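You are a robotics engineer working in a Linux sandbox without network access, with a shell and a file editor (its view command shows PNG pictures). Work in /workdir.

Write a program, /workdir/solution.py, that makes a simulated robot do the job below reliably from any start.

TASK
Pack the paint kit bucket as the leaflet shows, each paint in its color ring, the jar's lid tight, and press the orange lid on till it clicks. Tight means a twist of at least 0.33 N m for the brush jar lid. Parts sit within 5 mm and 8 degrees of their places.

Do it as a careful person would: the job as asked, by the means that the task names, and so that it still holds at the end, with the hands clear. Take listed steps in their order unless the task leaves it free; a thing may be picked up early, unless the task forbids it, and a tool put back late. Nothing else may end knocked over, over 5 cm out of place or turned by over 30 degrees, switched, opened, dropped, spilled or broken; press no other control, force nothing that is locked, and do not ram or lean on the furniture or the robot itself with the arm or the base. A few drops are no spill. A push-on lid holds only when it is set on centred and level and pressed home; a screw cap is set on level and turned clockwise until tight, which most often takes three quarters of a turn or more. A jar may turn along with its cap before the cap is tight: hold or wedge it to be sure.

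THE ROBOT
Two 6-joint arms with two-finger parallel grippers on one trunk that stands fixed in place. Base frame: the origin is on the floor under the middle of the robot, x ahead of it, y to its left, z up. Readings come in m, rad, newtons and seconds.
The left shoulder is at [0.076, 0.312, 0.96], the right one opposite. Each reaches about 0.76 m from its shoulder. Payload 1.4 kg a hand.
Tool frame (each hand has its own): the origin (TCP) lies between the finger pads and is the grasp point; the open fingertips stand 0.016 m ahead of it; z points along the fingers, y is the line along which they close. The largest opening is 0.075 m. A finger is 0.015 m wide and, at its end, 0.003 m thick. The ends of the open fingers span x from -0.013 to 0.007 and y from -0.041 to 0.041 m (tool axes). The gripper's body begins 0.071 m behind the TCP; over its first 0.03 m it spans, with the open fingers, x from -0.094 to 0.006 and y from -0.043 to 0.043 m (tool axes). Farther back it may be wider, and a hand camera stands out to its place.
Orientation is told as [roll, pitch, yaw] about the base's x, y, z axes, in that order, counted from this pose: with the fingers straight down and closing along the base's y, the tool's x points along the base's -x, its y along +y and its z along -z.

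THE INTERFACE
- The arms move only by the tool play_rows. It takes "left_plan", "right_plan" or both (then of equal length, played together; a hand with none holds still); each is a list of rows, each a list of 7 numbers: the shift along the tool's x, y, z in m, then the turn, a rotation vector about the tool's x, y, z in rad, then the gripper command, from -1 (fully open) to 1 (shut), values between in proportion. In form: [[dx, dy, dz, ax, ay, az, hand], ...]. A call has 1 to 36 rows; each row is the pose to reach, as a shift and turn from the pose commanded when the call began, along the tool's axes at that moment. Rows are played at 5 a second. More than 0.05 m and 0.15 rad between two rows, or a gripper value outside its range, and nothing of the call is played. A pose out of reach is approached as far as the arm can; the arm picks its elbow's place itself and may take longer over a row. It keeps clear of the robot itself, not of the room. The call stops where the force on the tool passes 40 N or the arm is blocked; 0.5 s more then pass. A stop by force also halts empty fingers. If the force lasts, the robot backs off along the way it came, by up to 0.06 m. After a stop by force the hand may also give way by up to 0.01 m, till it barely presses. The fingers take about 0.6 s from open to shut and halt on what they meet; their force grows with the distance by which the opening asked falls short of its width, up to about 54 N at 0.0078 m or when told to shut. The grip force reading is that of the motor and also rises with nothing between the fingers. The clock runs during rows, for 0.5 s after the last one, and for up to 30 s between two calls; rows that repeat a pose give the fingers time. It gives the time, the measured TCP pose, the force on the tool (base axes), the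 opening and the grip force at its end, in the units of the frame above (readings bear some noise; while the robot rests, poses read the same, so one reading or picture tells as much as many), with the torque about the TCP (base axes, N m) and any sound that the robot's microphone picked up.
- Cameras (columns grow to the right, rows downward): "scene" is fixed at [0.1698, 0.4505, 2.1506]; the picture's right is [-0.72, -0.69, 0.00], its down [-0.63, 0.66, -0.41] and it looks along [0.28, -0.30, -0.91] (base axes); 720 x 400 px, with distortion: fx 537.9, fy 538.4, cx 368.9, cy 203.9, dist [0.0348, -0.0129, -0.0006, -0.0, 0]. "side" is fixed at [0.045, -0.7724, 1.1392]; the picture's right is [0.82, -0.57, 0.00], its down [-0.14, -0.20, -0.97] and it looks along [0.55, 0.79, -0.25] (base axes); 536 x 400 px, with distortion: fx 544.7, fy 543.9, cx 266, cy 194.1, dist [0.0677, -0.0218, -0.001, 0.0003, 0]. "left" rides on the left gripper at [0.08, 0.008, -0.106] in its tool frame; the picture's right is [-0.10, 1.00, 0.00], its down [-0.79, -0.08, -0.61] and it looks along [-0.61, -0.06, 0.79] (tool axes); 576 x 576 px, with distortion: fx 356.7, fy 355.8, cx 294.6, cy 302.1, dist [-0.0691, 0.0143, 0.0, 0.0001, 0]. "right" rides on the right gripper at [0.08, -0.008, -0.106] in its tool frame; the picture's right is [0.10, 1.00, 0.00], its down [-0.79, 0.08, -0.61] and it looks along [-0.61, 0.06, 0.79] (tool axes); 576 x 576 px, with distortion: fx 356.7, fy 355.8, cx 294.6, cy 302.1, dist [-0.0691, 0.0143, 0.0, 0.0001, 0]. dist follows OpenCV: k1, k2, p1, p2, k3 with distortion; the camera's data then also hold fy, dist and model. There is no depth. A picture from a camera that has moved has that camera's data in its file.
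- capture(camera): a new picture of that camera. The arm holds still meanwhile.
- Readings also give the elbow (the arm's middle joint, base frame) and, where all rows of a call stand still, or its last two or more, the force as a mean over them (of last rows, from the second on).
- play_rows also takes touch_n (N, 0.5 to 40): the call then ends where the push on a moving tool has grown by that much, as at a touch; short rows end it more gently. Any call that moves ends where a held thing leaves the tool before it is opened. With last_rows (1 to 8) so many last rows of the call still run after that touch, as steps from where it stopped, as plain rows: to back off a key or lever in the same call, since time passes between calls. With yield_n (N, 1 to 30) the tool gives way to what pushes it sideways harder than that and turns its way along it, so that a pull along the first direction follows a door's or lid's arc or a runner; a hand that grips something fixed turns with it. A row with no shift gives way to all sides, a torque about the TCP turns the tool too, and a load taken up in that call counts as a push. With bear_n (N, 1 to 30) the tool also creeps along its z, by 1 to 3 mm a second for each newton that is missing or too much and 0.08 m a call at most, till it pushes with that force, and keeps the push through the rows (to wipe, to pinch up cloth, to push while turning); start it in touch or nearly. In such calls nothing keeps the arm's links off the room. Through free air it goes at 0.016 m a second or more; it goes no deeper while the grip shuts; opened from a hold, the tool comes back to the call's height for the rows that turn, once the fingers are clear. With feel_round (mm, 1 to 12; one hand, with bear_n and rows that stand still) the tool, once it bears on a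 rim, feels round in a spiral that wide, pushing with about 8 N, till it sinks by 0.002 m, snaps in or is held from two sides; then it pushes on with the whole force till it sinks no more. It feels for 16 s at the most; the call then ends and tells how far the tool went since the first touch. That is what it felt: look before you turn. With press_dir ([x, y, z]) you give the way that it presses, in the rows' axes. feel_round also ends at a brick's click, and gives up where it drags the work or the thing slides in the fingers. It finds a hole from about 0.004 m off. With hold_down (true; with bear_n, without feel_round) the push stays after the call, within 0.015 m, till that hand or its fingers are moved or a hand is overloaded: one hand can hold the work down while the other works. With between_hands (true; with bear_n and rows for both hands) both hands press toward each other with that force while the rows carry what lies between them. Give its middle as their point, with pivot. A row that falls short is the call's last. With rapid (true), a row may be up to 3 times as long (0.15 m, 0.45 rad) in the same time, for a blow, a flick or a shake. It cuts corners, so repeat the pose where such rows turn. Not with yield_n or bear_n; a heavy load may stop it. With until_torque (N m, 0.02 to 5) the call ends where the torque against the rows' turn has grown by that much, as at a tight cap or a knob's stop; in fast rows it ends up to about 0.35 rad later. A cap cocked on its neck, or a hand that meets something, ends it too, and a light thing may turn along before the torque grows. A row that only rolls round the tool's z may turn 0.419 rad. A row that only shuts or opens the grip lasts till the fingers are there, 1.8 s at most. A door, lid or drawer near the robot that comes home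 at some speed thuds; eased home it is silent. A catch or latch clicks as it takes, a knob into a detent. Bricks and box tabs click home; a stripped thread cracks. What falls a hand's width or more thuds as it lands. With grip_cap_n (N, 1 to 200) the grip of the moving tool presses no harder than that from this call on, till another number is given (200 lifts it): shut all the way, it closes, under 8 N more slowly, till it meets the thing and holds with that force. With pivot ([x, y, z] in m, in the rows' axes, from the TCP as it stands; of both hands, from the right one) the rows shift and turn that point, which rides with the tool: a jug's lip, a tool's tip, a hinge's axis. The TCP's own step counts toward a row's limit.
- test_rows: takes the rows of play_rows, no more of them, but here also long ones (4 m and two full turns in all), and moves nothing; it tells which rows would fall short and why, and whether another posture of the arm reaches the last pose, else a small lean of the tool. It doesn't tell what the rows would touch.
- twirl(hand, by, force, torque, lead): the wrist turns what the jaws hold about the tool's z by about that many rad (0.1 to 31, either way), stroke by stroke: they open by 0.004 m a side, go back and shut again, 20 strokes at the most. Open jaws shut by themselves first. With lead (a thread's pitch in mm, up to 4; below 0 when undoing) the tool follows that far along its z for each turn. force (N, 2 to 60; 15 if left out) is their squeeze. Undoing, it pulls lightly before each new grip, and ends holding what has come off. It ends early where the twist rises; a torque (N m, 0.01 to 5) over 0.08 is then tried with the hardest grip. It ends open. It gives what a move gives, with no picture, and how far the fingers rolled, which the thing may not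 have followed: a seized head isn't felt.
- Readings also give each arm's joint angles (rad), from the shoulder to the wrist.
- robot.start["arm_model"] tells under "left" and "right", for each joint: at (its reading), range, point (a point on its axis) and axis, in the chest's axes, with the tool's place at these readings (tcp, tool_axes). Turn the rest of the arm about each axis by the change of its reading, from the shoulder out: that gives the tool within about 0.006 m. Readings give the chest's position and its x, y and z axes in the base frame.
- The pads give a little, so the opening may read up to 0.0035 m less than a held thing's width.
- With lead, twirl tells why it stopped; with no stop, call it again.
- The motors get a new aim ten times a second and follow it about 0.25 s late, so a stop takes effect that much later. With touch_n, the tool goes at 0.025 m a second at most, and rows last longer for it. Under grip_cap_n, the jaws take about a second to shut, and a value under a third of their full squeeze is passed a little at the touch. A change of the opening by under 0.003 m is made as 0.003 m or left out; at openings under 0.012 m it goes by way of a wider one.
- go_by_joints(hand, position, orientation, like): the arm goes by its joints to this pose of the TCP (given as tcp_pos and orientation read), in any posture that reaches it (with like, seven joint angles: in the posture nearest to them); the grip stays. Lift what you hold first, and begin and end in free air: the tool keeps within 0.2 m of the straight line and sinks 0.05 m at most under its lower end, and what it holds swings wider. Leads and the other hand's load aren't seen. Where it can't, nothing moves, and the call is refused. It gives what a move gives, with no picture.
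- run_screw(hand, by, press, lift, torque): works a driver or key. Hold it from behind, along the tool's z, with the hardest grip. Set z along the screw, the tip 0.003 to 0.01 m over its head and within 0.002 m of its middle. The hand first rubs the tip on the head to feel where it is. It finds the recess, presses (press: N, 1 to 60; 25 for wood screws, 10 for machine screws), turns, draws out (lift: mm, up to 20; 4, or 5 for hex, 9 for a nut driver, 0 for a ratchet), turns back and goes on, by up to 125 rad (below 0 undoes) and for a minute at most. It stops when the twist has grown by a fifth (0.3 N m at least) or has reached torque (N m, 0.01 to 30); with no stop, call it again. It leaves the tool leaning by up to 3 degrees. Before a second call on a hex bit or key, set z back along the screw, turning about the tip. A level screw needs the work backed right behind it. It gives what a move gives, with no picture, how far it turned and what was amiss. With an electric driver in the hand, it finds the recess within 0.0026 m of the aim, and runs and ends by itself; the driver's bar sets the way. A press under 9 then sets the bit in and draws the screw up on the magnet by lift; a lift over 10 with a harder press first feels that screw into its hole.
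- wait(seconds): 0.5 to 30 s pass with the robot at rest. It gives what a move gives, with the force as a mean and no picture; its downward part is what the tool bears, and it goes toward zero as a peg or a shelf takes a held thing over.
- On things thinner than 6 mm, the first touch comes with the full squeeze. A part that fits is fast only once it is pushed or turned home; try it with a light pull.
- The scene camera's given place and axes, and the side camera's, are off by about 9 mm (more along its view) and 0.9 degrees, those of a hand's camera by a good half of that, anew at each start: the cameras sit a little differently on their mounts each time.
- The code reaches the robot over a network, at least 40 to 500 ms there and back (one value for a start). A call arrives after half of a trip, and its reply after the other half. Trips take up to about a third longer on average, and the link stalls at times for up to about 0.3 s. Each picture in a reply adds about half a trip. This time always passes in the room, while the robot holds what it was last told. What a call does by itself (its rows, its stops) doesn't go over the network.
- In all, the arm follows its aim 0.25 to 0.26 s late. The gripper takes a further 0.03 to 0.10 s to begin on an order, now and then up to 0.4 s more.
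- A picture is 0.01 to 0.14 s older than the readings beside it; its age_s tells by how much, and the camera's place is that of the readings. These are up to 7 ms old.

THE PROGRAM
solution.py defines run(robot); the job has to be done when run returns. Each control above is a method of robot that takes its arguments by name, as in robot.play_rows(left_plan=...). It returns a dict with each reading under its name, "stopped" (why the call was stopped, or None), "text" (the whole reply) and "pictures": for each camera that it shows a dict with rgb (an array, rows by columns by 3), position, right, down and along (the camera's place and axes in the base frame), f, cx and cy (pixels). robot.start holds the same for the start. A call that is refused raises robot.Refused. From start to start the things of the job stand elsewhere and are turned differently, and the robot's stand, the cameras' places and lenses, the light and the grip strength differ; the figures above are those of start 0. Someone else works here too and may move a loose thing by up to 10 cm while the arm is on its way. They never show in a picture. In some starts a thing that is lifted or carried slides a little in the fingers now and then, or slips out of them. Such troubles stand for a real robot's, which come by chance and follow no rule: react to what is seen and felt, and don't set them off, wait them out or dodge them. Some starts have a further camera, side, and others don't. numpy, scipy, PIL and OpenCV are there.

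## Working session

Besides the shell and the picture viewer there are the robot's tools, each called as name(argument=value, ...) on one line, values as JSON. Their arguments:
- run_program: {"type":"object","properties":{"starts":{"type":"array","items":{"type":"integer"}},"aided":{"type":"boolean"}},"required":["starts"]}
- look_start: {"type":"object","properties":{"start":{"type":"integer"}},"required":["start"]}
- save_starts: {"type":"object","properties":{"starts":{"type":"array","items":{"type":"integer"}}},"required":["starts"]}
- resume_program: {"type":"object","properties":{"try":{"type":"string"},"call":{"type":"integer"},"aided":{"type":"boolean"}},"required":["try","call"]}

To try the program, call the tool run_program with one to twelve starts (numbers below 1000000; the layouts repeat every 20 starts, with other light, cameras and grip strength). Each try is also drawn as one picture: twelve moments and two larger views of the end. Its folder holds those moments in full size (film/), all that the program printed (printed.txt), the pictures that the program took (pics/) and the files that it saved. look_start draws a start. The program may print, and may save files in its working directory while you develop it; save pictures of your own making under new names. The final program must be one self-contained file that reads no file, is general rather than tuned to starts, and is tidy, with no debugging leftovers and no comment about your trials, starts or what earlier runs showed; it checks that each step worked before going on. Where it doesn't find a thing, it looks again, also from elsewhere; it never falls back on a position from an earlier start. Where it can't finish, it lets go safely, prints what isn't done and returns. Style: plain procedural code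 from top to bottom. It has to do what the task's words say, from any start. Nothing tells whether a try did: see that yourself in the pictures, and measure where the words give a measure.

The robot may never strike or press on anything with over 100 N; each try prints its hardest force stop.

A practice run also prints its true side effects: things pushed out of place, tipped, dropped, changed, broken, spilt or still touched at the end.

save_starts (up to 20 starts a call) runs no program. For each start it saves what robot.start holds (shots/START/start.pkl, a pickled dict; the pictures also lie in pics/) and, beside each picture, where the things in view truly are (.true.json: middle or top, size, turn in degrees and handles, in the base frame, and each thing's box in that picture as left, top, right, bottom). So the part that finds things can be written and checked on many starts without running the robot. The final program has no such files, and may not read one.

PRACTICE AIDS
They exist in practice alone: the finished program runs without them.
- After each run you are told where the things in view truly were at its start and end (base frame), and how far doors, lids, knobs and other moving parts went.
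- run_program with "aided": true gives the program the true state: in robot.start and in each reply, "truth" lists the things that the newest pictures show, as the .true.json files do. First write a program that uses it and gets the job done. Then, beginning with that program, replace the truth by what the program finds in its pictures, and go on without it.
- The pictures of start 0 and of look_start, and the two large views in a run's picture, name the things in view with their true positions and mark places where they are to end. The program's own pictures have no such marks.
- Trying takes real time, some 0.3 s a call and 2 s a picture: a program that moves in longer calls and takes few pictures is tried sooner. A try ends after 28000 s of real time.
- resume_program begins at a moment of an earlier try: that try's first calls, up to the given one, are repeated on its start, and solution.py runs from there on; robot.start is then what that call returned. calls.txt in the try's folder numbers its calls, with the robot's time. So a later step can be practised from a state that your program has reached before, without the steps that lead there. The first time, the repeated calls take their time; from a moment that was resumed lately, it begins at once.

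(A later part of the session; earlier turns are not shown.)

```bash
cd /workdir; ls; ls runs | tail -20; cat src/j_job.py
```

```text
__pycache__
bench.py
build.py
dbg
dev.py
devlib.py
lg
lib.py
m.py
off.py
pe
pics
pk.py
r
runs
shots
sm
solution.py
src
src_ctx13
start0
sub.py
tmp
tr.py
var
z.py
052_start55
052_start56
053_start45
053_start46
053_start48
054_start45
054_start48
055_start50
056_start57
056_start58
056_start59
056_start60
056_start61
056_start62
056_start63
056_start64
056_start65
056_start66
056_start67
056_start68
# ---------------------------------------------------------------- the job

def seat_mm(parent, position, entry, drop=0, **more):
    return seat_on(parent, frame(np.multiply(position, MM)), entry * MM, drop * MM, **more)


SEATS = {"caddy": seat_mm("bucket", (0, 0, 4), 94, 8),
         "jar": seat_mm("caddy", (*HOLES["jar"][:2], 4), 24, 12),
         "cap": seat_mm("jar", (0, 0, 66), 10, hands=["right"], hidden=True, slack=1.4 * MM),
         **{name: seat_mm("caddy", (*HOLES[name][:2], 4), 24, 12) for name in ("varnish", *PAINTS)},
         "tray": seat_mm("bucket", (0, 0, 98.5), 37, hidden=True, slack=0.5 * MM),
         "brush 1": seat_mm("tray", (46, 0, 3), 9, 3), "brush 2": seat_mm("tray", (-46, 0, 3), 9, 3),
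         "dauber 1": seat_mm("tray", (0, 66, 3), 9), "dauber 2": seat_mm("tray", (0, -66, 3), 9),
         "lid": seat_mm("bucket", (0, 0, 124), 11.5, hidden=True)}
WORK_PLACE = frame((0.455, -0.03, 0))


def end_pose(name):
    return end_pose(SEATS[name].parent) @ SEATS[name].local if name in SEATS else WORK_PLACE


def staged(w, name):
    """The other things as they will stand when this one's turn comes."""
    before = ["bucket", *list(SEATS)[:list(SEATS).index(name)]]
    return [posed(w, other, end_pose(other)) for other in before] + known(w, [*before, name])


def end_seat(name):
    return altered(SEATS[name], parent=None, local=end_pose(name))


def waiting_spot(w, name):
    return stopover(w, name, end_seat(name), known(w, [name]), staged(w, name))


def clear_for_bucket(w, name):
    """Sets a small thing aside if it is in the bucket's way, or could not be packed from where it is."""
    thing, then = w.things[name], staged(w, name)
    in_the_way = room(then[:1], apply(thing.T, thing.skin)).min() < 0.015
    if in_the_way or not plan_carry(w, name, holds_on(w, name, thing.T, then), end_seat(name), then):
        carry(w, name, waiting_spot)


def seat_for(w, name):
    return SEATS.get(name, seat_on(None, WORK_PLACE))


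def pack(w, name):
    if name == "lid":
        close_bucket(w)
    elif name == "cap":
        close_jar(w)
    else:
        carry(w, name, seat_for)


def small_things(w):
    return sorted((name for name in SEATS if name not in LARGE), key=lambda n: (n in HOLES, -w.things[n].high[1]))


def withdraw(w):
    """Puts down what the hands still hold, on a free spot or else where they are, and takes them out of the way."""
    check_grips(w)
    for arm in w.arms.values():
        name = arm.holds
        things = known(w, family(w, arm.name))
        for spot in free_spots(w, name, things, arm.name)[:12] if name else ():
            if arm.holds and plan_carry(w, name, holds_now(w, name, things), seat_on(None, spot), things):
                set_down(w, arm, seat_on(None, spot))
                check_grips(w)
        while arm.holds:
            height = arm.T[2, 3]
            lifted(w, arm, arm.T, [-0.012], 0.15)
            if arm.T[2, 3] > height - 5 * MM:
                let_go(w, arm, seat_on(None, np.eye(4)))
        park(w, arm)


def surely(w, action, name):
    """Does a step. If it fails, it empties the hands, looks at the bucket and the thing afresh, and tries again."""
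    for _ in range(2):
        try:
            return action(w, name)
        except RuntimeError as trouble:
            print(f"trying again, as {trouble}")
        withdraw(w)
        w.things["bucket"].doubted = w.things[name].doubted = True
        settle_doubts(w)
        if action is pack and norm(gap(w.things["bucket"].T, WORK_PLACE) * [1, 1, 1, 0.1, 0.1, 0.1]) > 0.02:
            pack(w, "bucket")
    action(w, name)


def run(robot):
    w, todo = new_world(robot), ["bucket", *SEATS]
    try:
        survey(w)
        for name in small_things(w):
            surely(w, clear_for_bucket, name)
        while todo:
            surely(w, pack, todo[0])
            todo.pop(0)
        print("the kit is packed and its lid has clicked")
    except (RuntimeError, ValueError, robot.Refused) as trouble:
        print(f"stopped, as {trouble}; not done: {', '.join(todo)}")
    withdraw(w)
```

```bash
cd /workdir; cat src/h_carry.py
```

```text
# ---------------------------------------------------------------- taking and setting down

POISED = 9 * MM
TIPPING = 38 * DEG  # a brush that is let go with this roll falls flat
PECKS = np.array([(0, 0, 0), (0, 0, 0), (-1, 0, 0), (0, 1, 0), (1, 0, 0), (0, -1, 0),
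                  (-1, 1, 0), (1, 1, 0), (1, -1, 0), (-1, -1, 0)])


def lifted(w, arm, T, heights, pace=0.5):
    """Takes the tool straight through the pose T raised by each height."""
    path = [q for q in column(w, arm, T, heights, arm.q) if q is not None]
    return bool(path) and travel(w, arm, path, pace)


def approach(w, name, plan):
    """Brings the open fingers round a thing, by a look from above it and one from close by. Returns whether they are there."""
    arm, thing = plan.arm, w.things[name]
    start = thing.T
    grasp = inv(start) @ plan.tool
    others = known(w, ["mat", *family(w, name)])
    space = min(clearance(arm, plan.tool, plan.opening, others), 8 * MM)
    make_way(w, arm)
    arm.grip = 1 - plan.opening / 0.0375
    if not go_over(w, arm, raised(plan.tool, 0.05)) or not still_there(w, arm, name):
        return False
    if clearance(arm, thing.T @ grasp, plan.opening, others) < space - 2 * MM:
        return False
    home_in(w, arm, raised(thing.T @ grasp, 0.035), within=2.5 * MM)
    lifted(w, arm, thing.T @ grasp, [0.015, 0])
    for _ in range(3):
        if not shows(observe(w, arm), family(w, name), 0.3) or norm(thing.T[:3, 3] - start[:3, 3]) > 0.02:
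            lifted(w, arm, arm.T, [0.025, 0.05])
            thing.doubted = True
            return False
        if norm(miss_of(arm, thing.T @ grasp, PAD)[:3]) < 2 * MM:
            break
        if norm(home_in(w, arm, thing.T @ grasp, PAD, 1.2 * MM)[:3]) < 1.5 * MM:
            break
    return True


def clasp(w, plan):
    """Shuts the fingers. Unless they stop at the planned width, they open again and withdraw."""
    ease(w, plan.arm)
    set_fingers(w, plan.arm, 0)
    if max(plan.width - 0.008, MM) < plan.arm.opening < plan.width + 0.003:
        plan.arm.width, plan.arm.shut = plan.width, plan.arm.opening
        return True
    set_fingers(w, plan.arm, plan.opening)
    lifted(w, plan.arm, plan.arm.T, [0.025, 0.05])
    return False


def take(w, name, plan):
    """Grips a thing. Returns whether the fingers hold it."""
    arm, thing = plan.arm, w.things[name]
    grasp = inv(thing.T) @ plan.tool
    held = inv(arm.T) @ thing.T if approach(w, name, plan) else None
    if held is None or not clasp(w, plan):
        loosen(w, thing.slot, ASKEW * MM)
        return False
    put(w, name, arm.name, arm.T @ clamped(held, grasp), IN_HAND)
    arm.holds = name
    return True


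def clamped(held, grasp):
    """A thing's pose in the tool frame once the pads have centred it and squared it up."""
    pinched = apply(grasp, PAD)
    across = held[:3, :3] @ grasp[:3, 1]
    R = turn(np.cross(across, Y)) @ held[:3, :3]
    return frame(apply(held, pinched) * [1, 0, 1] - R @ pinched, R)


def dip_of(w, arm):
    """How the held thing moves, per unit of height, when the shoulder alone turns. That is the arm's steadiest motion."""
    tool, points, axes = chain(arm, arm.q)
    twist = np.r_[np.cross(axes[1], apply(tool, tip_point(w, arm)) - points[1]), axes[1]]
    return twist / twist[2]


def goal_of(w, arm, seat, height, back=0.0):
    """The tool's pose that brings the held thing to a height over its seat, or so far back from there along the dip."""
    return nudged(raised(seat_pose(w, seat), height), back * dip_of(w, arm)) @ inv(w.things[arm.holds].T) @ arm.T


def poised_at(w, arm, seat):
    return goal_of(w, arm, seat, seat.entry - MM, POISED)


def short_of(w, arm, seat):
    return miss_of(arm, goal_of(w, arm, seat, 0), tip_point(w, arm))


def height_over(w, arm, seat):
    return -short_of(w, arm, seat)[2]


def all_clear(w, arm, seat):
    """Looks, and tells whether the thing is still held and all round its seat is as it was."""
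    other = other_arm(w, arm)
    for onlooker in (arm, other) if other.watches else (arm,):
        pic = observe(w, onlooker)
        if slid(w, pic, arm.holds):
            look(w, onlooker.name)
        elif caught(w, pic, arm):
            return False
    spot = seat_pose(w, seat)[:3, 3]
    return still_held(arm) and not any(t.doubted and norm(t.T[:3, 3] - spot) < 0.3 for t in known(w))


def line_up(w, arm, seat, within):
    """Poises the held thing over its seat, by sight. Returns how far off it is, or None if not all is clear."""
    for _ in range(4):
        if not all_clear(w, arm, seat):
            return None
        off = off_line(miss_of(arm, poised_at(w, arm, seat), tip_point(w, arm)), dip_of(w, arm))
        if off < within:
            break
        off = off_line(home_in(w, arm, poised_at(w, arm, seat), tip_point(w, arm), 0.8 * within, dip_of(w, arm)), dip_of(w, arm))
    return off


def pressing(w, arm):
    return w.reply[arm.name + "_ft_force"][2] > 15


def sink_to(w, arm, seat, height, pace):
    """Lowers the held thing straight to a height over its seat. Returns how much is missing."""
    for _ in range(2):
        left = height_over(w, arm, seat) - height
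        if left > 2 * MM and not pressing(w, arm):
            lifted(w, arm, arm.T, -between(0, min(left + 2 * MM, 0.06), 1 + int(left / 0.02)), pace)
    return height_over(w, arm, seat) - height


def lower(w, arm, seat):
    """Lowers the held thing, feeling first whether it goes into its seat. Returns whether it did."""
    for _ in range(2):
        depth = height_over(w, arm, seat) - max(seat.entry - 8 * MM, -2 * MM)
        if depth > 4 * MM and not pressing(w, arm):
            travel(w, arm, [arm.q + SHOULDER * depth * norm(dip_of(w, arm)[3:])], 0.06)
    if seat.entry:
        inside = max(seat.entry - 0.014, seat.drop)
        if height_over(w, arm, seat) > seat.entry - 4 * MM or sink_to(w, arm, seat, inside, 0.06) > 5 * MM:
            return False
        look(w, arm.name)
        if height_over(w, arm, seat) > inside + 5 * MM or norm(short_of(w, arm, seat)[:2]) > 6 * MM:
            return False
    return sink_to(w, arm, seat, seat.drop, 0.3 if seat.entry else 0.15) < 0.012


def peck(w, arm, seat):
    """Tries the held thing on its seat, then round it, learning from each touch. Returns whether it went in."""
    thing, within = w.things[arm.holds], 0.8 * MM + 0.2 * seat.slack if seat.entry else 3.5 * MM
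    for aside in PECKS * seat.slack:
        off = line_up(w, arm, altered(seat, local=frame(aside) @ seat.local), within)
        if off is None:
            break
        if off > 2 * within:
            continue
        for _ in range(2):
            if lower(w, arm, seat):
                return True
            ease(w, arm)
            too_high = height_over(w, arm, seat) - seat.entry
            if too_high > -5 * MM:
                loosen(w, thing.slot, leeway(thing) * 6 * MM * (too_high > 5 * MM))
                touches(w, thing.name, seat.parent, seat.local[2, 3] + seat.entry)
                break
        lifted(w, arm, arm.T, [seat.entry + POISED - height_over(w, arm, seat)])
    return False


def bring_in(w, arm, seat):
    """Takes the held thing into a seat without letting go. Returns the seat as it was used, or None if it failed."""
    thing = w.things[arm.holds]
    things = known(w, family(w, thing.name))
    merit, turned, drop = leaving(w, arm, thing.name, seat, things, (inv(thing.T) @ arm.T)[None], np.array([arm.width]))
    seat = altered(seat, local=seat.local @ turned[0], drop=drop[0])
    shaft = apply(raised(seat_pose(w, seat), np.arange(0, 0.14, 0.02)), thing.skin[::4])
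    near = [apply(t.T, t.skin)[:, 2].max() for t in things if room([t], shaft).min() < 0.02]
    over = max(near, default=0) - seat_pose(w, seat)[2, 3] + 0.025
    descent = over - 0.008 - seat.entry - POISED
    make_way(w, arm)
    if merit[0] < -4 * MM or not go_over(w, arm, goal_of(w, arm, seat, over + droop(thing))):
        return None
    post = watch_pose(w, arm, seat) if seat.hidden else None
    if post is not None:
        other_arm(w, arm).watches = go_over(w, other_arm(w, arm), post)
    if not all_clear(w, arm, seat):
        return None
    home_in(w, arm, raised(poised_at(w, arm, seat), descent), tip_point(w, arm), 2.5 * MM)
    lifted(w, arm, poised_at(w, arm, seat), between(descent, 0, 1 + int(abs(descent) / 0.03)))
    if peck(w, arm, seat):
        return seat
    ease(w, arm)
    lifted(w, arm, arm.T, between(0, descent + 0.008, 3))
    return None


def let_go(w, arm, seat):
    """Opens the fingers a little and lifts them off. Returns whether what they held is seen to stay in the seat."""
    thing, arm.holds = w.things[arm.holds], None
    if seat.parent:
        put(w, thing.name, seat.parent, seat_pose(w, seat), IN_SEAT)
    else:
        put(w, thing.name, None, resting(thing), 2 * ON_MAT)
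    ease(w, arm)
    set_fingers(w, arm, arm.width + seat.spare)
    lifted(w, arm, arm.T, [0.02, 0.045])
    pic = observe(w, arm)
    thing.doubted = perched(w, pic, thing.name) or missing(w, pic, thing)
    return not thing.doubted


def set_down(w, arm, seat):
    """Puts the held thing in a seat and lets go. Returns whether it is seen to stand there."""
    seat = bring_in(w, arm, seat)
    return seat is not None and let_go(w, arm, seat)


def free_spots(w, name, things, hand, rest=np.eye(4)):
    """Poses on the mat with room for a thing, the roomiest and handiest first."""
    mat, skin = w.things["mat"], w.things[name].skin
    grid = np.mgrid[mat.low[0]:mat.high[0]:0.006, mat.low[1]:mat.high[1]:0.012, 0:1].reshape(3, -1).T
    turns = spin(Z, np.array([0, -90, 90] if name in BRUSHES else [0, -65, 65] if rest[2, 3] else [0]) * DEG) @ rest
    T = (frame(apply(mat.T, grid) * [1, 1, 0])[:, None] @ turns).reshape(-1, 4, 4)
    far = norm(T[:, :2, 3] - w.arms[hand].points[0, :2])
    T, far = T[far < 0.56], far[far < 0.56]
    P = apply(T, skin[::1 + len(skin) // 40])
    space = room([t for t in things if t.name != "mat"], P).min(1)
    inner = apply(inv(mat.T), 0.7 * P + 0.3 * T[:, None, :3, 3])
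    good = (space > 7 * MM) & vacant(w, name, T[:, :3, 3]) & (np.abs(inner[..., :2]) < mat.high[:2]).all((1, 2))
    spots = []
    for spot in T[good][np.argsort((np.maximum(far, 0.4) - 8 * np.minimum(space, 0.025))[good])]:
        if all(norm(spot[:3, 3] - other[:3, 3]) > 0.05 or norm(spot[:3, 1] - other[:3, 1]) > 1 for other in spots):
            spots.append(spot)
    return spots


def stopover(w, name, seat, now, then, rest=np.eye(4)):
    """A free spot that a thing can be brought to among the things now, and later be taken from to its seat."""
    holds = holds_now(w, name, now)
    best, best_merit = None, 0
    for hand in HANDS:
        for spot in free_spots(w, name, now + then, hand, rest)[:6]:
            first = plan_carry(w, name, holds, seat_on(None, spot), now)
            onward = plan_carry(w, name, holds_on(w, name, spot, then), seat, then) if first or best_merit < 1 else None
            merit = onward and (first.merit + onward.merit if first else 0.1 * onward.merit)
            if merit and merit > best_merit:
                best, best_merit = seat_on(None, spot), merit
    if best is None:
        raise RuntimeError(f"no way was found to bring the {name} to its place")
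    return best


def seated(w, name, seat):
    """Whether a thing is known to sit in a seat."""
    thing = w.things[name]
    lenience = 2 if name in HOLES else 1.4 if name == "cap" else 1
    off = gap(alike(name, seat_pose(w, seat)), thing.T) * [1, 1, 1, 1, 1, name in TURNS] / lenience
    return thing.parent == seat.parent and not thing.doubted and norm(off[0, :3]) < 4.5 * MM and norm(off[:, 3:]).min() < 6.5 * DEG


def carry(w, name, choose_seat):
    """Brings a thing to the seat that choose_seat gives, by way of a free spot where no hand can do it in one go."""
    refusals = 0
    for _ in range(10):
        settle_doubts(w)
        things, goal = known(w, family(w, name)), choose_seat(w, name)
        if seated(w, name, goal):
            return
        holds = holds_now(w, name, things)
        seat, plan = goal, plan_carry(w, name, holds, goal, things)
        for rest in rests_of(w.things[name], TIPPING):
            if not plan:
                seat = stopover(w, name, seat, things, things, rest)
                plan = plan_carry(w, name, holds, seat, things)
        if not plan or plan.arm.holds and refusals > 1:
            break
        if (plan.arm.holds or take(w, name, plan)) and set_down(w, plan.arm, seat) and seat is goal and not seat.parent:
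            return
        refusals = refusals + 1 if plan.arm.holds else 0
    raise RuntimeError(f"the {name} could not be brought to its place")
```

```bash
cd /workdir; cat src/f_plan.py
```

```text
# ---------------------------------------------------------------- choosing grasps and spots

PAD = np.array([-2, 0, 5]) * MM
LEANS = np.array([-45, -30, -20, -10, 0, 8, 15, 22, 30, 37, 45, 52, 60]) * DEG
AWKWARD = 0.5 * np.abs(LEANS - 5 * DEG) + 2 * np.maximum(np.abs(LEANS) - 30 * DEG, 0)
END_ON = 1.5 * np.maximum(-LEANS, 0)
GRIPS = dict(  # the point between the pads, the bearing and sideways slant of the fingers, and the width there
    paint=[((0, 0, 74), 0, 0, 26)], varnish=[((0, 0, 74), 0, 0, 32)], jar=[((0, 0, 70), 0, 0, 38.8)],
    cap=[((0, 0, 13), 0, 0, 45)], closed=[((0, 0, 76), 0, 0, 45)], dauber=[((0, 0, 28), 0, 0, 14)],
    brush=[((x, -8, z), yaw, slant, 16) for yaw in (90, -90)
           for x, z, slant in ((0, 12, 0), (2, 13.6, 20), (-2, 13.6, -20), (3.5, 14.6, 28), (-3.5, 14.6, -28))],
    on_edge=[((x, -8, z), yaw, slant, 16) for yaw in (90, -90) for x, z, slant in ((-5.6, 10, -70), (-6.6, 11.5, -62))],
    caddy=[((0, y, 74), yaw, 0, 10.2) for y in (0, -15, 15) for yaw in (90, -90)],
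    tray=[((0, 0, 26.5), yaw, 0, 9.2) for yaw in (90, -90)] + [((2, 0, 28), 0, 0, 56)],
    lid=[((0, y, 30), yaw, 0, 14) for y in (0, -15, 15) for yaw in (90, -90)],
    bucket=[((x, y, 122), 0, 0, 2.8) for x in (0, -20, 20) for y in (-108.4, 108.4)]
    + [((-78, 0, 122), yaw, 0, 2.8) for yaw in (90, -90)])


def grasps_of(w, name, lying):
    """Each way to hold a thing: the tool's pose in the thing's frame, the width there, and what speaks against it."""
    grasps, widths, against, size = [], [], [], w.things[name].high / MM
    kind = "paint" if name in PAINTS else "closed" if name == w.things["cap"].parent else name.split()[0]
    waist = [((0, 0, size[2] / 2), 0, slant, 2 * size[0]) for slant in (90, -90) if name in HOLES]
    sideways = GRIPS["on_edge"] if name in BRUSHES else waist
    for point, yaw, slant, width in GRIPS[kind] + (sideways if lying else []):
        grasps.append(frame(np.multiply(point, MM)) @ spin(Y, slant * DEG) @ pointing(np.zeros(3), yaw * DEG, LEANS) @ frame(-PAD))
        widths.append(np.full(len(LEANS), width * MM))
        against.append((name != "bucket") * abs(point[1]) / 100 + abs(slant) % 90 / 40 + AWKWARD
                       + (name in HOLES and not lying) * END_ON)
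    return np.concatenate(grasps), np.concatenate(widths), np.concatenate(against)


def alike(name, T):
    """The poses that come to the same as T for a thing: all turns of it if it is round."""
    return T @ spin(Z, np.arange(0, 1 if name in TURNS else 360, 15) * DEG)


def merits(w, arm, T, opening, things, lift, target=()):
    """How good tool poses T are, there and on the way up by lift: -1 if out of reach, the room lacking if too tight."""
    shape, T = T.shape[:-2], T.reshape(-1, 4, 4)
    opening, merit = np.broadcast_to(opening, shape).ravel(), np.full(len(T), -1.0)
    k = np.flatnonzero((T[:, 2, 2] < -0.3) & (norm(apply(T, [(-0.044, 0, -0.24)])[:, 0, :2] - arm.points[0, :2]) < 0.56))
    margin = np.zeros(len(T))
    for dz in (0, lift):
        if len(k):
            found = reach(w, arm, raised(T[k], dz))[1]
            margin[k] = np.minimum(margin[k], found) if dz else found
            k = k[margin[k] > 0.07]
    standing = [t for t in things if t.name != "mat"]
    for width in np.unique(opening[k]):
        m = k[opening[k] == width]
        space = np.min([clearance(arm, raised(T[m], dz), width, standing) for dz in (0, 0.015, 0.04)], 0)
        least = np.minimum(space, clearance(arm, T[m], width, [w.things["mat"], *target]))
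        merit[m] = np.where(least > 0, 1.5 * np.sqrt(np.clip(space / 0.012, 0, 1)) + 0.8 * np.minimum(margin[m] / 0.2, 1), least)
    return merit.reshape(shape)


def sighted(arm, merit, T, spot, things):
    """The merits of tool poses T, lessened where other things hide a spot from the hand's camera."""
    eyes = apply(T[merit > 0], [arm.given_mount[:3, 3]])
    lines = eyes + (spot - eyes) * np.linspace(0, 0.88, 24)[:, None]
    merit[merit > 0] *= np.where(room(things, lines, 0.005).min(1) > 3 * MM, 1, 0.4)
    return merit


def steady(w, arm, merit, T):
    """The merits of tool poses T, lessened where the elbow is nearly straight, which makes the tool wander."""
    if (merit > 0).any():
        merit[merit > 0] *= np.interp(reach(w, arm, T[merit > 0])[0][:, 2], [0.55, 1.0], [0.25, 1])
    return merit


def holds_on(w, name, T, things, cramped=False):
    """For each hand the grasps that it can take on a thing at T, with their merits and the tool's poses.

    In a cramped place the fingers open less, and may graze what stands beside them.
    """
    grasps, widths, against = grasps_of(w, name, T[2, 2] < 0.5)
    openings = np.minimum(widths + (0.01 if cramped else 0.03 if name in SOFT else 0.018), 0.075)
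    tools, holds = alike(name, T)[None] @ grasps[:, None], []
    for arm in (arm for arm in w.arms.values() if arm.holds in (None, name)):
        merit = merits(w, arm, tools, openings[:, None] - 0.008 * cramped, things, 0.03, [posed(w, name, T)])
        merit = sighted(arm, merit, tools, apply(T, w.things[name].high * [0, 0, 0.7]), things)
        best, k = (merit - 1e-3 * norm(rotvec(tools @ DOWN))).argmax(1), np.flatnonzero(merit.max(1) > 0)
        if len(k):
            holds.append(Record(arm=arm, merit=merit.max(1)[k], tools=tools[k, best[k]], grasps=grasps[k], widths=widths[k],
                                openings=openings[k], against=against[k]))
    return holds


def holds_now(w, name, things):
    """The same for a thing where it is; if it is in a hand, just that grasp."""
    thing = w.things[name]
    if thing.parent not in HANDS:
        return holds_on(w, name, thing.T, things) or holds_on(w, name, thing.T, things, cramped=True)
    arm = w.arms[thing.parent]
    return [Record(arm=arm, merit=np.array([2.0]), tools=arm.T[None], grasps=(inv(thing.T) @ arm.T)[None],
                   widths=np.array([arm.width]), openings=np.array([arm.width]), against=np.zeros(1))]


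def leaving(w, arm, name, seat, things, grasps, widths):
    """For each grasp its best merit at a seat, and the thing's pose, turn and drop for that."""
    turns, drops = alike(name, np.eye(4)), np.linspace(0, seat.drop, 3 if seat.drop else 1)
    poses = np.concatenate([raised(seat_pose(w, seat) @ turns, dz) for dz in drops])
    merit = np.concatenate([merits(w, arm, part[None] @ grasps[:, None], widths[:, None] + seat.spare, things, seat.entry - dz + 0.008)
                            for part, dz in zip(np.split(poses, len(drops)), drops)], 1)
    poised = raised(seat_pose(w, seat), seat.entry + 5 * MM)
    tools = (poised @ np.tile(turns, (len(drops), 1, 1)))[None] @ grasps[:, None]
    merit = sighted(arm, steady(w, arm, merit, tools) if seat.entry else merit, tools, poised[:3, 3], things)
    merit = np.where(merit > 0, merit * (1 - 6 * np.repeat(drops, len(turns))), merit)
    best = (merit - 1e-4 * norm(rotvec(poses[None] @ grasps[:, None] @ DOWN))).argmax(1)
    return merit.max(1), turns[best % len(turns)], drops[best // len(turns)]


def seat_on(parent, local, entry=0.0, drop=0.0, hands=HANDS, hidden=False, slack=2 * MM):
    """A place for a thing.

    entry is how far above it the thing begins to go in, drop how far it may be let fall, and slack about how far
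    off it may be and still go in. A hidden seat can't be seen by the hand that brings the thing.
    spare is how much wider than the thing the fingers open to let go.
    """
    return Record(parent=parent, local=local, entry=entry, drop=drop, hands=hands, hidden=hidden, slack=slack,
                  spare=(4 if parent == "tray" else 7) * MM)


def seat_pose(w, seat):
    return node_of(w, seat.parent, w.x)[0] @ seat.local


def plan_carry(w, name, holds, seat, things):
    """The best of these holds to take a thing to a seat, or None."""
    best = None
    for hold in (hold for hold in holds if hold.arm.name in seat.hands):
        there = leaving(w, hold.arm, name, seat, things, hold.grasps, hold.widths)[0]
        total = np.where(there > 0, 2 + np.minimum(there, hold.merit) + 0.3 * (there + hold.merit) - hold.against, 0)
        i = total.argmax()
        if total[i] > (best.merit if best else 0):
            best = Record(arm=hold.arm, tool=hold.tools[i], width=hold.widths[i], opening=hold.openings[i], merit=total[i])
    return best
```

```bash
cd /workdir; for s in 57 58 59 60 61 62 63 64 65 66 67 68; do echo "== $s $(wc -l < runs/056_start$s/calls.txt) calls; left: $(grep -c -i 'left the tool\|slip' runs/056_start$s/calls.txt) thud: $(grep -c -i thud runs/056_start$s/calls.txt)"; cat runs/056_start$s/printed.txt | head; done; ls runs/056_start66 runs/056_start66/film; tail -5 runs/056_start66/calls.txt; ls runs/056_start66/pics | tail
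```

```text
== 57 871 calls; left: 0 thud: 0
the jar's lid is tight: 0.62 N m
trying again, as the dauber 1 could not be brought to its place
the kit is packed and its lid has clicked
== 58 874 calls; left: 0 thud: 0
the jar's lid is tight: 0.62 N m
the kit is packed and its lid has clicked
== 59 905 calls; left: 0 thud: 0
the jar's lid is tight: 0.63 N m
the kit is packed and its lid has clicked
== 60 868 calls; left: 0 thud: 0
the jar's lid is tight: 0.61 N m
the kit is packed and its lid has clicked
== 61 869 calls; left: 0 thud: 0
the jar's lid is tight: 0.61 N m
the kit is packed and its lid has clicked
== 62 833 calls; left: 0 thud: 0
the jar's lid is tight: 0.62 N m
the kit is packed and its lid has clicked
== 63 789 calls; left: 0 thud: 0
the jar's lid is tight: 0.92 N m
the kit is packed and its lid has clicked
== 64 842 calls; left: 0 thud: 0
the jar's lid is tight: 0.63 N m
the kit is packed and its lid has clicked
== 65 906 calls; left: 0 thud: 0
the jar's lid is tight: 0.61 N m
the kit is packed and its lid has clicked
== 66 99 calls; left: 0 thud: 0
trying again, as no way was found to bring the cap to its place
trying again, as no way was found to bring the cap to its place
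stopped, as no way was found to bring the cap to its place; not done: bucket, caddy, jar, cap, varnish, yellow, orange, red, purple, blue, green, tray, brush 1, brush 2, dauber 1, dauber 2, lid
== 67 811 calls; left: 0 thud: 0
the jar's lid is tight: 0.62 N m
the kit is packed and its lid has clicked
== 68 827 calls; left: 0 thud: 0
the jar's lid is tight: 0.66 N m
the kit is packed and its lid has clicked
runs/056_start66:
calls.txt
film
film.png
pics
printed.txt
solution.py

runs/056_start66/film:
00_0s.png
01_29s.png
02_76s.png
03_91s.png
04_101s.png
05_124s.png
06_141s.png
07_168s.png
08_190s.png
09_212s.png
10_252s.png
11_270s.png
95 256.9 s play_rows
96 260.3 s play_rows
97 260.5 s capture
98 261.6 s capture
99 269.5 s play_rows
112_left.json
112_left.png
115_right.json
115_right.png
116_right.json
116_right.png
120_left.json
120_left.png
121_left.json
121_left.png
```

```bash
cd /workdir; cat src/g_find.py
```

```text
# ---------------------------------------------------------------- finding things

LARGE = ["lid", "caddy", "tray", "bucket"]
PLAIN = 0.6


def rests_of(thing, roll=90 * DEG):
    """How a thing may rest on the mat: as it should, or, once it has been handled, on its side.

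    A round one then has its top toward the robot, and a brush is rolled onto the edge of its head.
    """
    if not thing.known or thing.name in (*LARGE, "cap"):
        return [np.eye(4)]
    if thing.name in BRUSHES:
        return [np.eye(4), frame(12 * MM * Z) @ spin(X, 3 * DEG) @ spin(Y, roll) @ frame(-8 * MM * Z)]
    return [np.eye(4), frame(thing.high[0] * Z) @ spin(-Y, np.pi / 2) @ frame(-thing.high[2] / 2 * Z)]


def locate(w, names, pics, centre=None, radius=None):
    """Searches pictures for things, on the whole mat or round a centre. The plainest finds are taken first."""
    mat = w.things["mat"]
    if centre is None:
        centre, radius = mat.T[:2, 3], np.abs(mat.T[:2, :2]) @ mat.high[:2]

    def best(name):
        return max((search(w, pic, name, centre, radius, rest) for pic in pics for rest in rests_of(w.things[name])),
                   key=lambda find: find[0])

    finds, taken = {name: best(name) for name in names}, []
    for _ in range(3 * len(names)):
        name = max(finds, key=lambda n: finds[n][0], default=None)
        if name is None or finds[name][0] < PLAIN:
            break
        T = finds.pop(name)[1]
        if vacant(w, name, T[:3, 3], 0.005):
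            turns = raised(T, ground(mat, T[:3, 3])) @ spin(Z, np.arange(symmetry(name)) * 2 * np.pi / symmetry(name))
            put(w, name, None, turns[norm(rotvec(turns @ inv(w.things[name].T))).argmin()], 5 * ON_MAT)
            taken.append(name)
        else:
            finds[name] = best(name)
    return taken


def view_from(w, arm, spot):
    """Takes a picture from high up, with a spot of the table near its middle."""
    toward = spot[:2] - arm.points[0, :2]
    out = np.clip(norm(toward) - 0.08, 0.25, 0.42)
    stand, lean = arm.points[0, :2] + unit(toward) * out, np.clip(1.8 * (norm(toward) - out), 12 * DEG, 35 * DEG)
    make_way(w, arm)
    go_over(w, arm, pointing(np.r_[stand, 0.235], np.arctan2(*toward[::-1]), lean))
    if arm.opening < 0.07:
        set_fingers(w, arm, 0.075)
    return look(w, arm.name)


def watch_pose(w, arm, seat):
    """A pose for the other hand from which its camera sees the held thing go into its seat, or None."""
    watcher, thing = other_arm(w, arm), w.things[arm.holds]
    poised = raised(seat_pose(w, seat), seat.entry + 5 * MM)
    foot = apply(poised, thing.skin[thing.skin[:, 2] < 5 * MM])
    foot, things = foot[::1 + len(foot) // 12], known(w, ["mat", thing.name])
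    P = gripper(arm, arm.opening)[0]
    busy = poised @ inv(thing.T) @ arm.T
    hand = KDTree(np.concatenate([apply(raised(busy, dz), P) for dz in (0, 0.05, 0.1)]))
    bearings = -np.sign(watcher.points[0, 1]) * np.arange(45, 121, 15) * DEG
    best, best_merit = None, 0
    for distance in (0.26, 0.3, 0.34, 0.38):
        T = np.concatenate([pointing(poised[:3, 3], b, np.arange(2, 43, 8) * DEG) for b in bearings])
        T = T @ frame(distance * np.array([0.3, 0, -0.95]) - watcher.mount[:3, 3])
        for pose in T[(reach(w, watcher, T)[1] > 0.12) & (clearance(watcher, T, 0.075, things, far=0.03) > 0.025)]:
            lines = foot + (apply(pose, watcher.mount[:3, 3]) - foot) * np.linspace(0.03, 0.8, 45)[:, None, None]
            free = np.minimum(room(things, lines), KDTree(apply(busy, P)).query(lines)[0] - 4 * MM).min(0) > 2 * MM
            merit = free.mean() / distance
            if merit > best_merit and hand.query(apply(pose, P))[0].min() > 0.07:
                best, best_merit = pose, merit
    return best


def views(w, arms):
    """Pictures of each arm's half of the mat."""
    mat = w.things["mat"].T[:3, 3]
    for arm in arms:
        for y in (0.33, 0.07):
            yield view_from(w, arm, mat + [-0.05, y * np.sign(arm.points[0, 1]), 0])


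def find_mat(w, pic):
    """Finds the mat in the picture from above, trying other heights of the table if need be."""
    found = []
    for rise in (0, -0.04, 0.04, -0.08, 0.08):
        trial = altered(pic, C=raised(pic.C, -rise))
        found.append((*search(w, trial, "mat", (0.58, 0), (0.15, 0.15)), rise))
        if found[-1][0] > 0.2:
            break
    _, T, rise = max(found, key=lambda find: find[0])
    if T is None:
        raise RuntimeError("the mat was not found")
    w.level += rise
    put(w, "mat", None, T, 20 * ON_MAT * [1, 1, 0, 0, 0, 0.2])
    pic.C = raised(pic.C, -rise)


def unknown(w):
    return [name for name, thing in w.things.items() if not thing.known]


def survey(w):
    """Finds the large things from above, and then all the rest from the hands."""
    for hand, arm in w.arms.items():
        prepare(w, hand, w.robot.start["pictures"][hand])
        park(w, arm)
    above = take_picture(w, "scene")
    find_mat(w, above)
    locate(w, LARGE, [above])
    for thing in known(w):
        loosen(w, thing.slot, 0.02 * ON_MAT * [1, 1, 0, 0, 0, 0.1])
    fit(w, above)
    pics = list(views(w, w.arms.values()))
    locate(w, [name for name in unknown(w) if name in LARGE], pics)
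    locate(w, unknown(w), pics)
    for name in unknown(w):
        hunt(w, name)


def shows(pic, names, share=0.4):
    """Whether a good share of these things' edges were where they should be in a picture."""
    return matched(pic.support, names) > share and sum(pic.support.get(name, (0, 0))[1] for name in names) >= 10


def missing(w, pic, thing):
    """Whether a picture shows plainly that a thing is not where it should be."""
    if pic.support.get(thing.name, (0, 0))[1] <= 25 or shows(pic, [thing.name], 0.25):
        return False
    return agreement(pic, thing, known(w, [thing.name]), grey_of(w, pic)) < 0.25


def slid(w, pic, name):
    """Tries whether a held thing shows clearly better lower or higher in the fingers, and if so takes it to be there."""
    if shows(pic, family(w, name), 0.6) or pic.support.get(name, (0, 0))[1] <= 15:
        return False
    probe, others, grey = whole(w, name), known(w, family(w, name)), grey_of(w, pic)
    best, G = (agreement(pic, probe, others, grey) + 0.12, None), probe.G[:, probe.slot] * leeway(probe) * 2 * MM
    for probe.T in raised(probe.T, np.r_[-24:0:4, 4:25:4] * MM):
        probe.T = suited(w, pic, probe, others, G)
        best = max(best, (agreement(pic, probe, others, grey), probe.T), key=lambda find: find[0])
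    if best[1] is not None:
        put(w, name, probe.parent, best[1], 1.5 * IN_HAND)
    return best[1] is not None


def perched(w, pic, name):
    """Tries whether a thing shows clearly better on the rim of its seat than in it, and if so takes it to be there."""
    thing = w.things[name]
    if thing.parent not in ("caddy", "tray") or shows(pic, family(w, name), 0.6):
        return False
    rim = frame((seat_pose(w, SEATS[name])[2, 3] + SEATS[name].entry) * Z)
    score, T = search(w, pic, name, thing.T[:2, 3], np.array([0.025, 0.025]), rim)
    better = score > max(PLAIN, agreement(pic, whole(w, name), known(w, family(w, name)), grey_of(w, pic)) + 0.2)
    if better:
        put(w, name, thing.parent, T, IN_SEAT)
    return better


def caught(w, pic, arm):
    """Tries whether the jar shows clearly better hanging from its held lid than standing, and if so takes it to be held."""
    jar, cap = w.things["jar"], w.things["cap"]
    if arm.holds != "cap" or norm(cap.T[:2, 3] - jar.T[:2, 3]) > 0.03:
        return False
    hanging, others, grey = posed(w, "jar", cap.T @ inv(SEATS["cap"].local)), known(w, ["jar"]), grey_of(w, pic)
    better = agreement(pic, hanging, others, grey) > max(0.3, agreement(pic, jar, others, grey) + 0.15)
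    if better:
        put(w, "jar", arm.name, hanging.T, IN_HAND)
        put(w, "cap", "jar", cap.T, 0.3 * ON_MAT)
        arm.holds = "jar"
    return better


def observe(w, arm):
    """Looks with a hand's camera, and notes what is no longer where it stood."""
    pic = look(w, arm.name)
    if not shows(pic, w.things, 0.3):
        pic = look(w, arm.name)
    for thing in known(w, ["mat"]):
        if shows(pic, [thing.name], 0.55):
            thing.doubted = False
        elif thing.parent is None and missing(w, pic, thing):
            thing.doubted = True
    return pic


def found_anew(w, pic, name):
    """Searches round the place of a thing that fits a picture badly. A large one may half fit by its long edges alone."""
    thing = w.things[name]
    if shows(pic, family(w, name), 0.3 if thing.parent else 0.7 if name in LARGE else 0.5):
        return False
    return bool(locate(w, [name], [pic], thing.T[:2, 3], np.array([0.12, 0.12])))


def still_there(w, arm, name):
    """Looks at a thing from close above, and tells whether it stands about where it was."""
    thing = w.things[name]
    before, pic = thing.T[:3, 3], observe(w, arm)
    if name in LARGE and found_anew(w, pic, name):
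        pic = observe(w, arm)
    thing.doubted = not shows(pic, family(w, name))
    return not thing.doubted and norm(thing.T[:3, 3] - before) < 0.015


def hunt(w, name):
    """Looks for a lost thing from one place after another."""
    thing = w.things[name]
    arms = sorted((a for a in w.arms.values() if not a.holds), key=lambda a: norm(a.points[0] - thing.T[:3, 3]))
    if thing.known:
        pic = view_from(w, arms[0], thing.T[:3, 3])
        if perched(w, pic, name) or found_anew(w, pic, name) or shows(pic, family(w, name), 0.3 if thing.parent else 0.5):
            if name in BRUSHES and thing.parent is None:
                locate(w, [name], [pic], thing.T[:2, 3], np.array([0.02, 0.02]))  # it half fits whichever side is up
            thing.doubted = False
            look(w, arms[0].name)
            return
    for pic in views(w, arms):
        if locate(w, [name], [pic]):
            return
    for arm in arms:
        park(w, arm)
    if not locate(w, [name], [look(w, "scene")]):
        raise RuntimeError(f"the {name} was not found")


def resting(thing):
    """The pose in which a thing comes to rest on the mat under it."""
    rests = np.concatenate([alike(thing.name, rest) for rest in rests_of(thing)])
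    rest = rests[(rests[:, 2, :3] @ thing.T[2, :3]).argmax()]
    return frame(np.r_[thing.T[:2, 3], rest[2, 3]]) @ spin(Z, yaw_of(thing.T @ inv(rest))) @ frame(R=rest[:3, :3])


def still_held(arm):
    return arm.opening > max(arm.shut - 0.003, MM)


def check_grips(w):
    """Notes a thing that has left the fingers. It is to be looked for under the hand."""
    for arm in w.arms.values():
        if arm.holds and not still_held(arm):
            thing, seat, arm.holds = w.things[arm.holds], SEATS.get(arm.holds), None
            if seat and norm((seat_pose(w, seat) - thing.T)[:2, 3]) < 0.012:
                put(w, thing.name, seat.parent, seat_pose(w, seat), IN_SEAT)
            else:
                put(w, thing.name, None, resting(thing), 5 * ON_MAT)
            thing.doubted = True


def settle_doubts(w):
    check_grips(w)
    for thing in known(w):
        if thing.doubted:
            hunt(w, thing.name)
```

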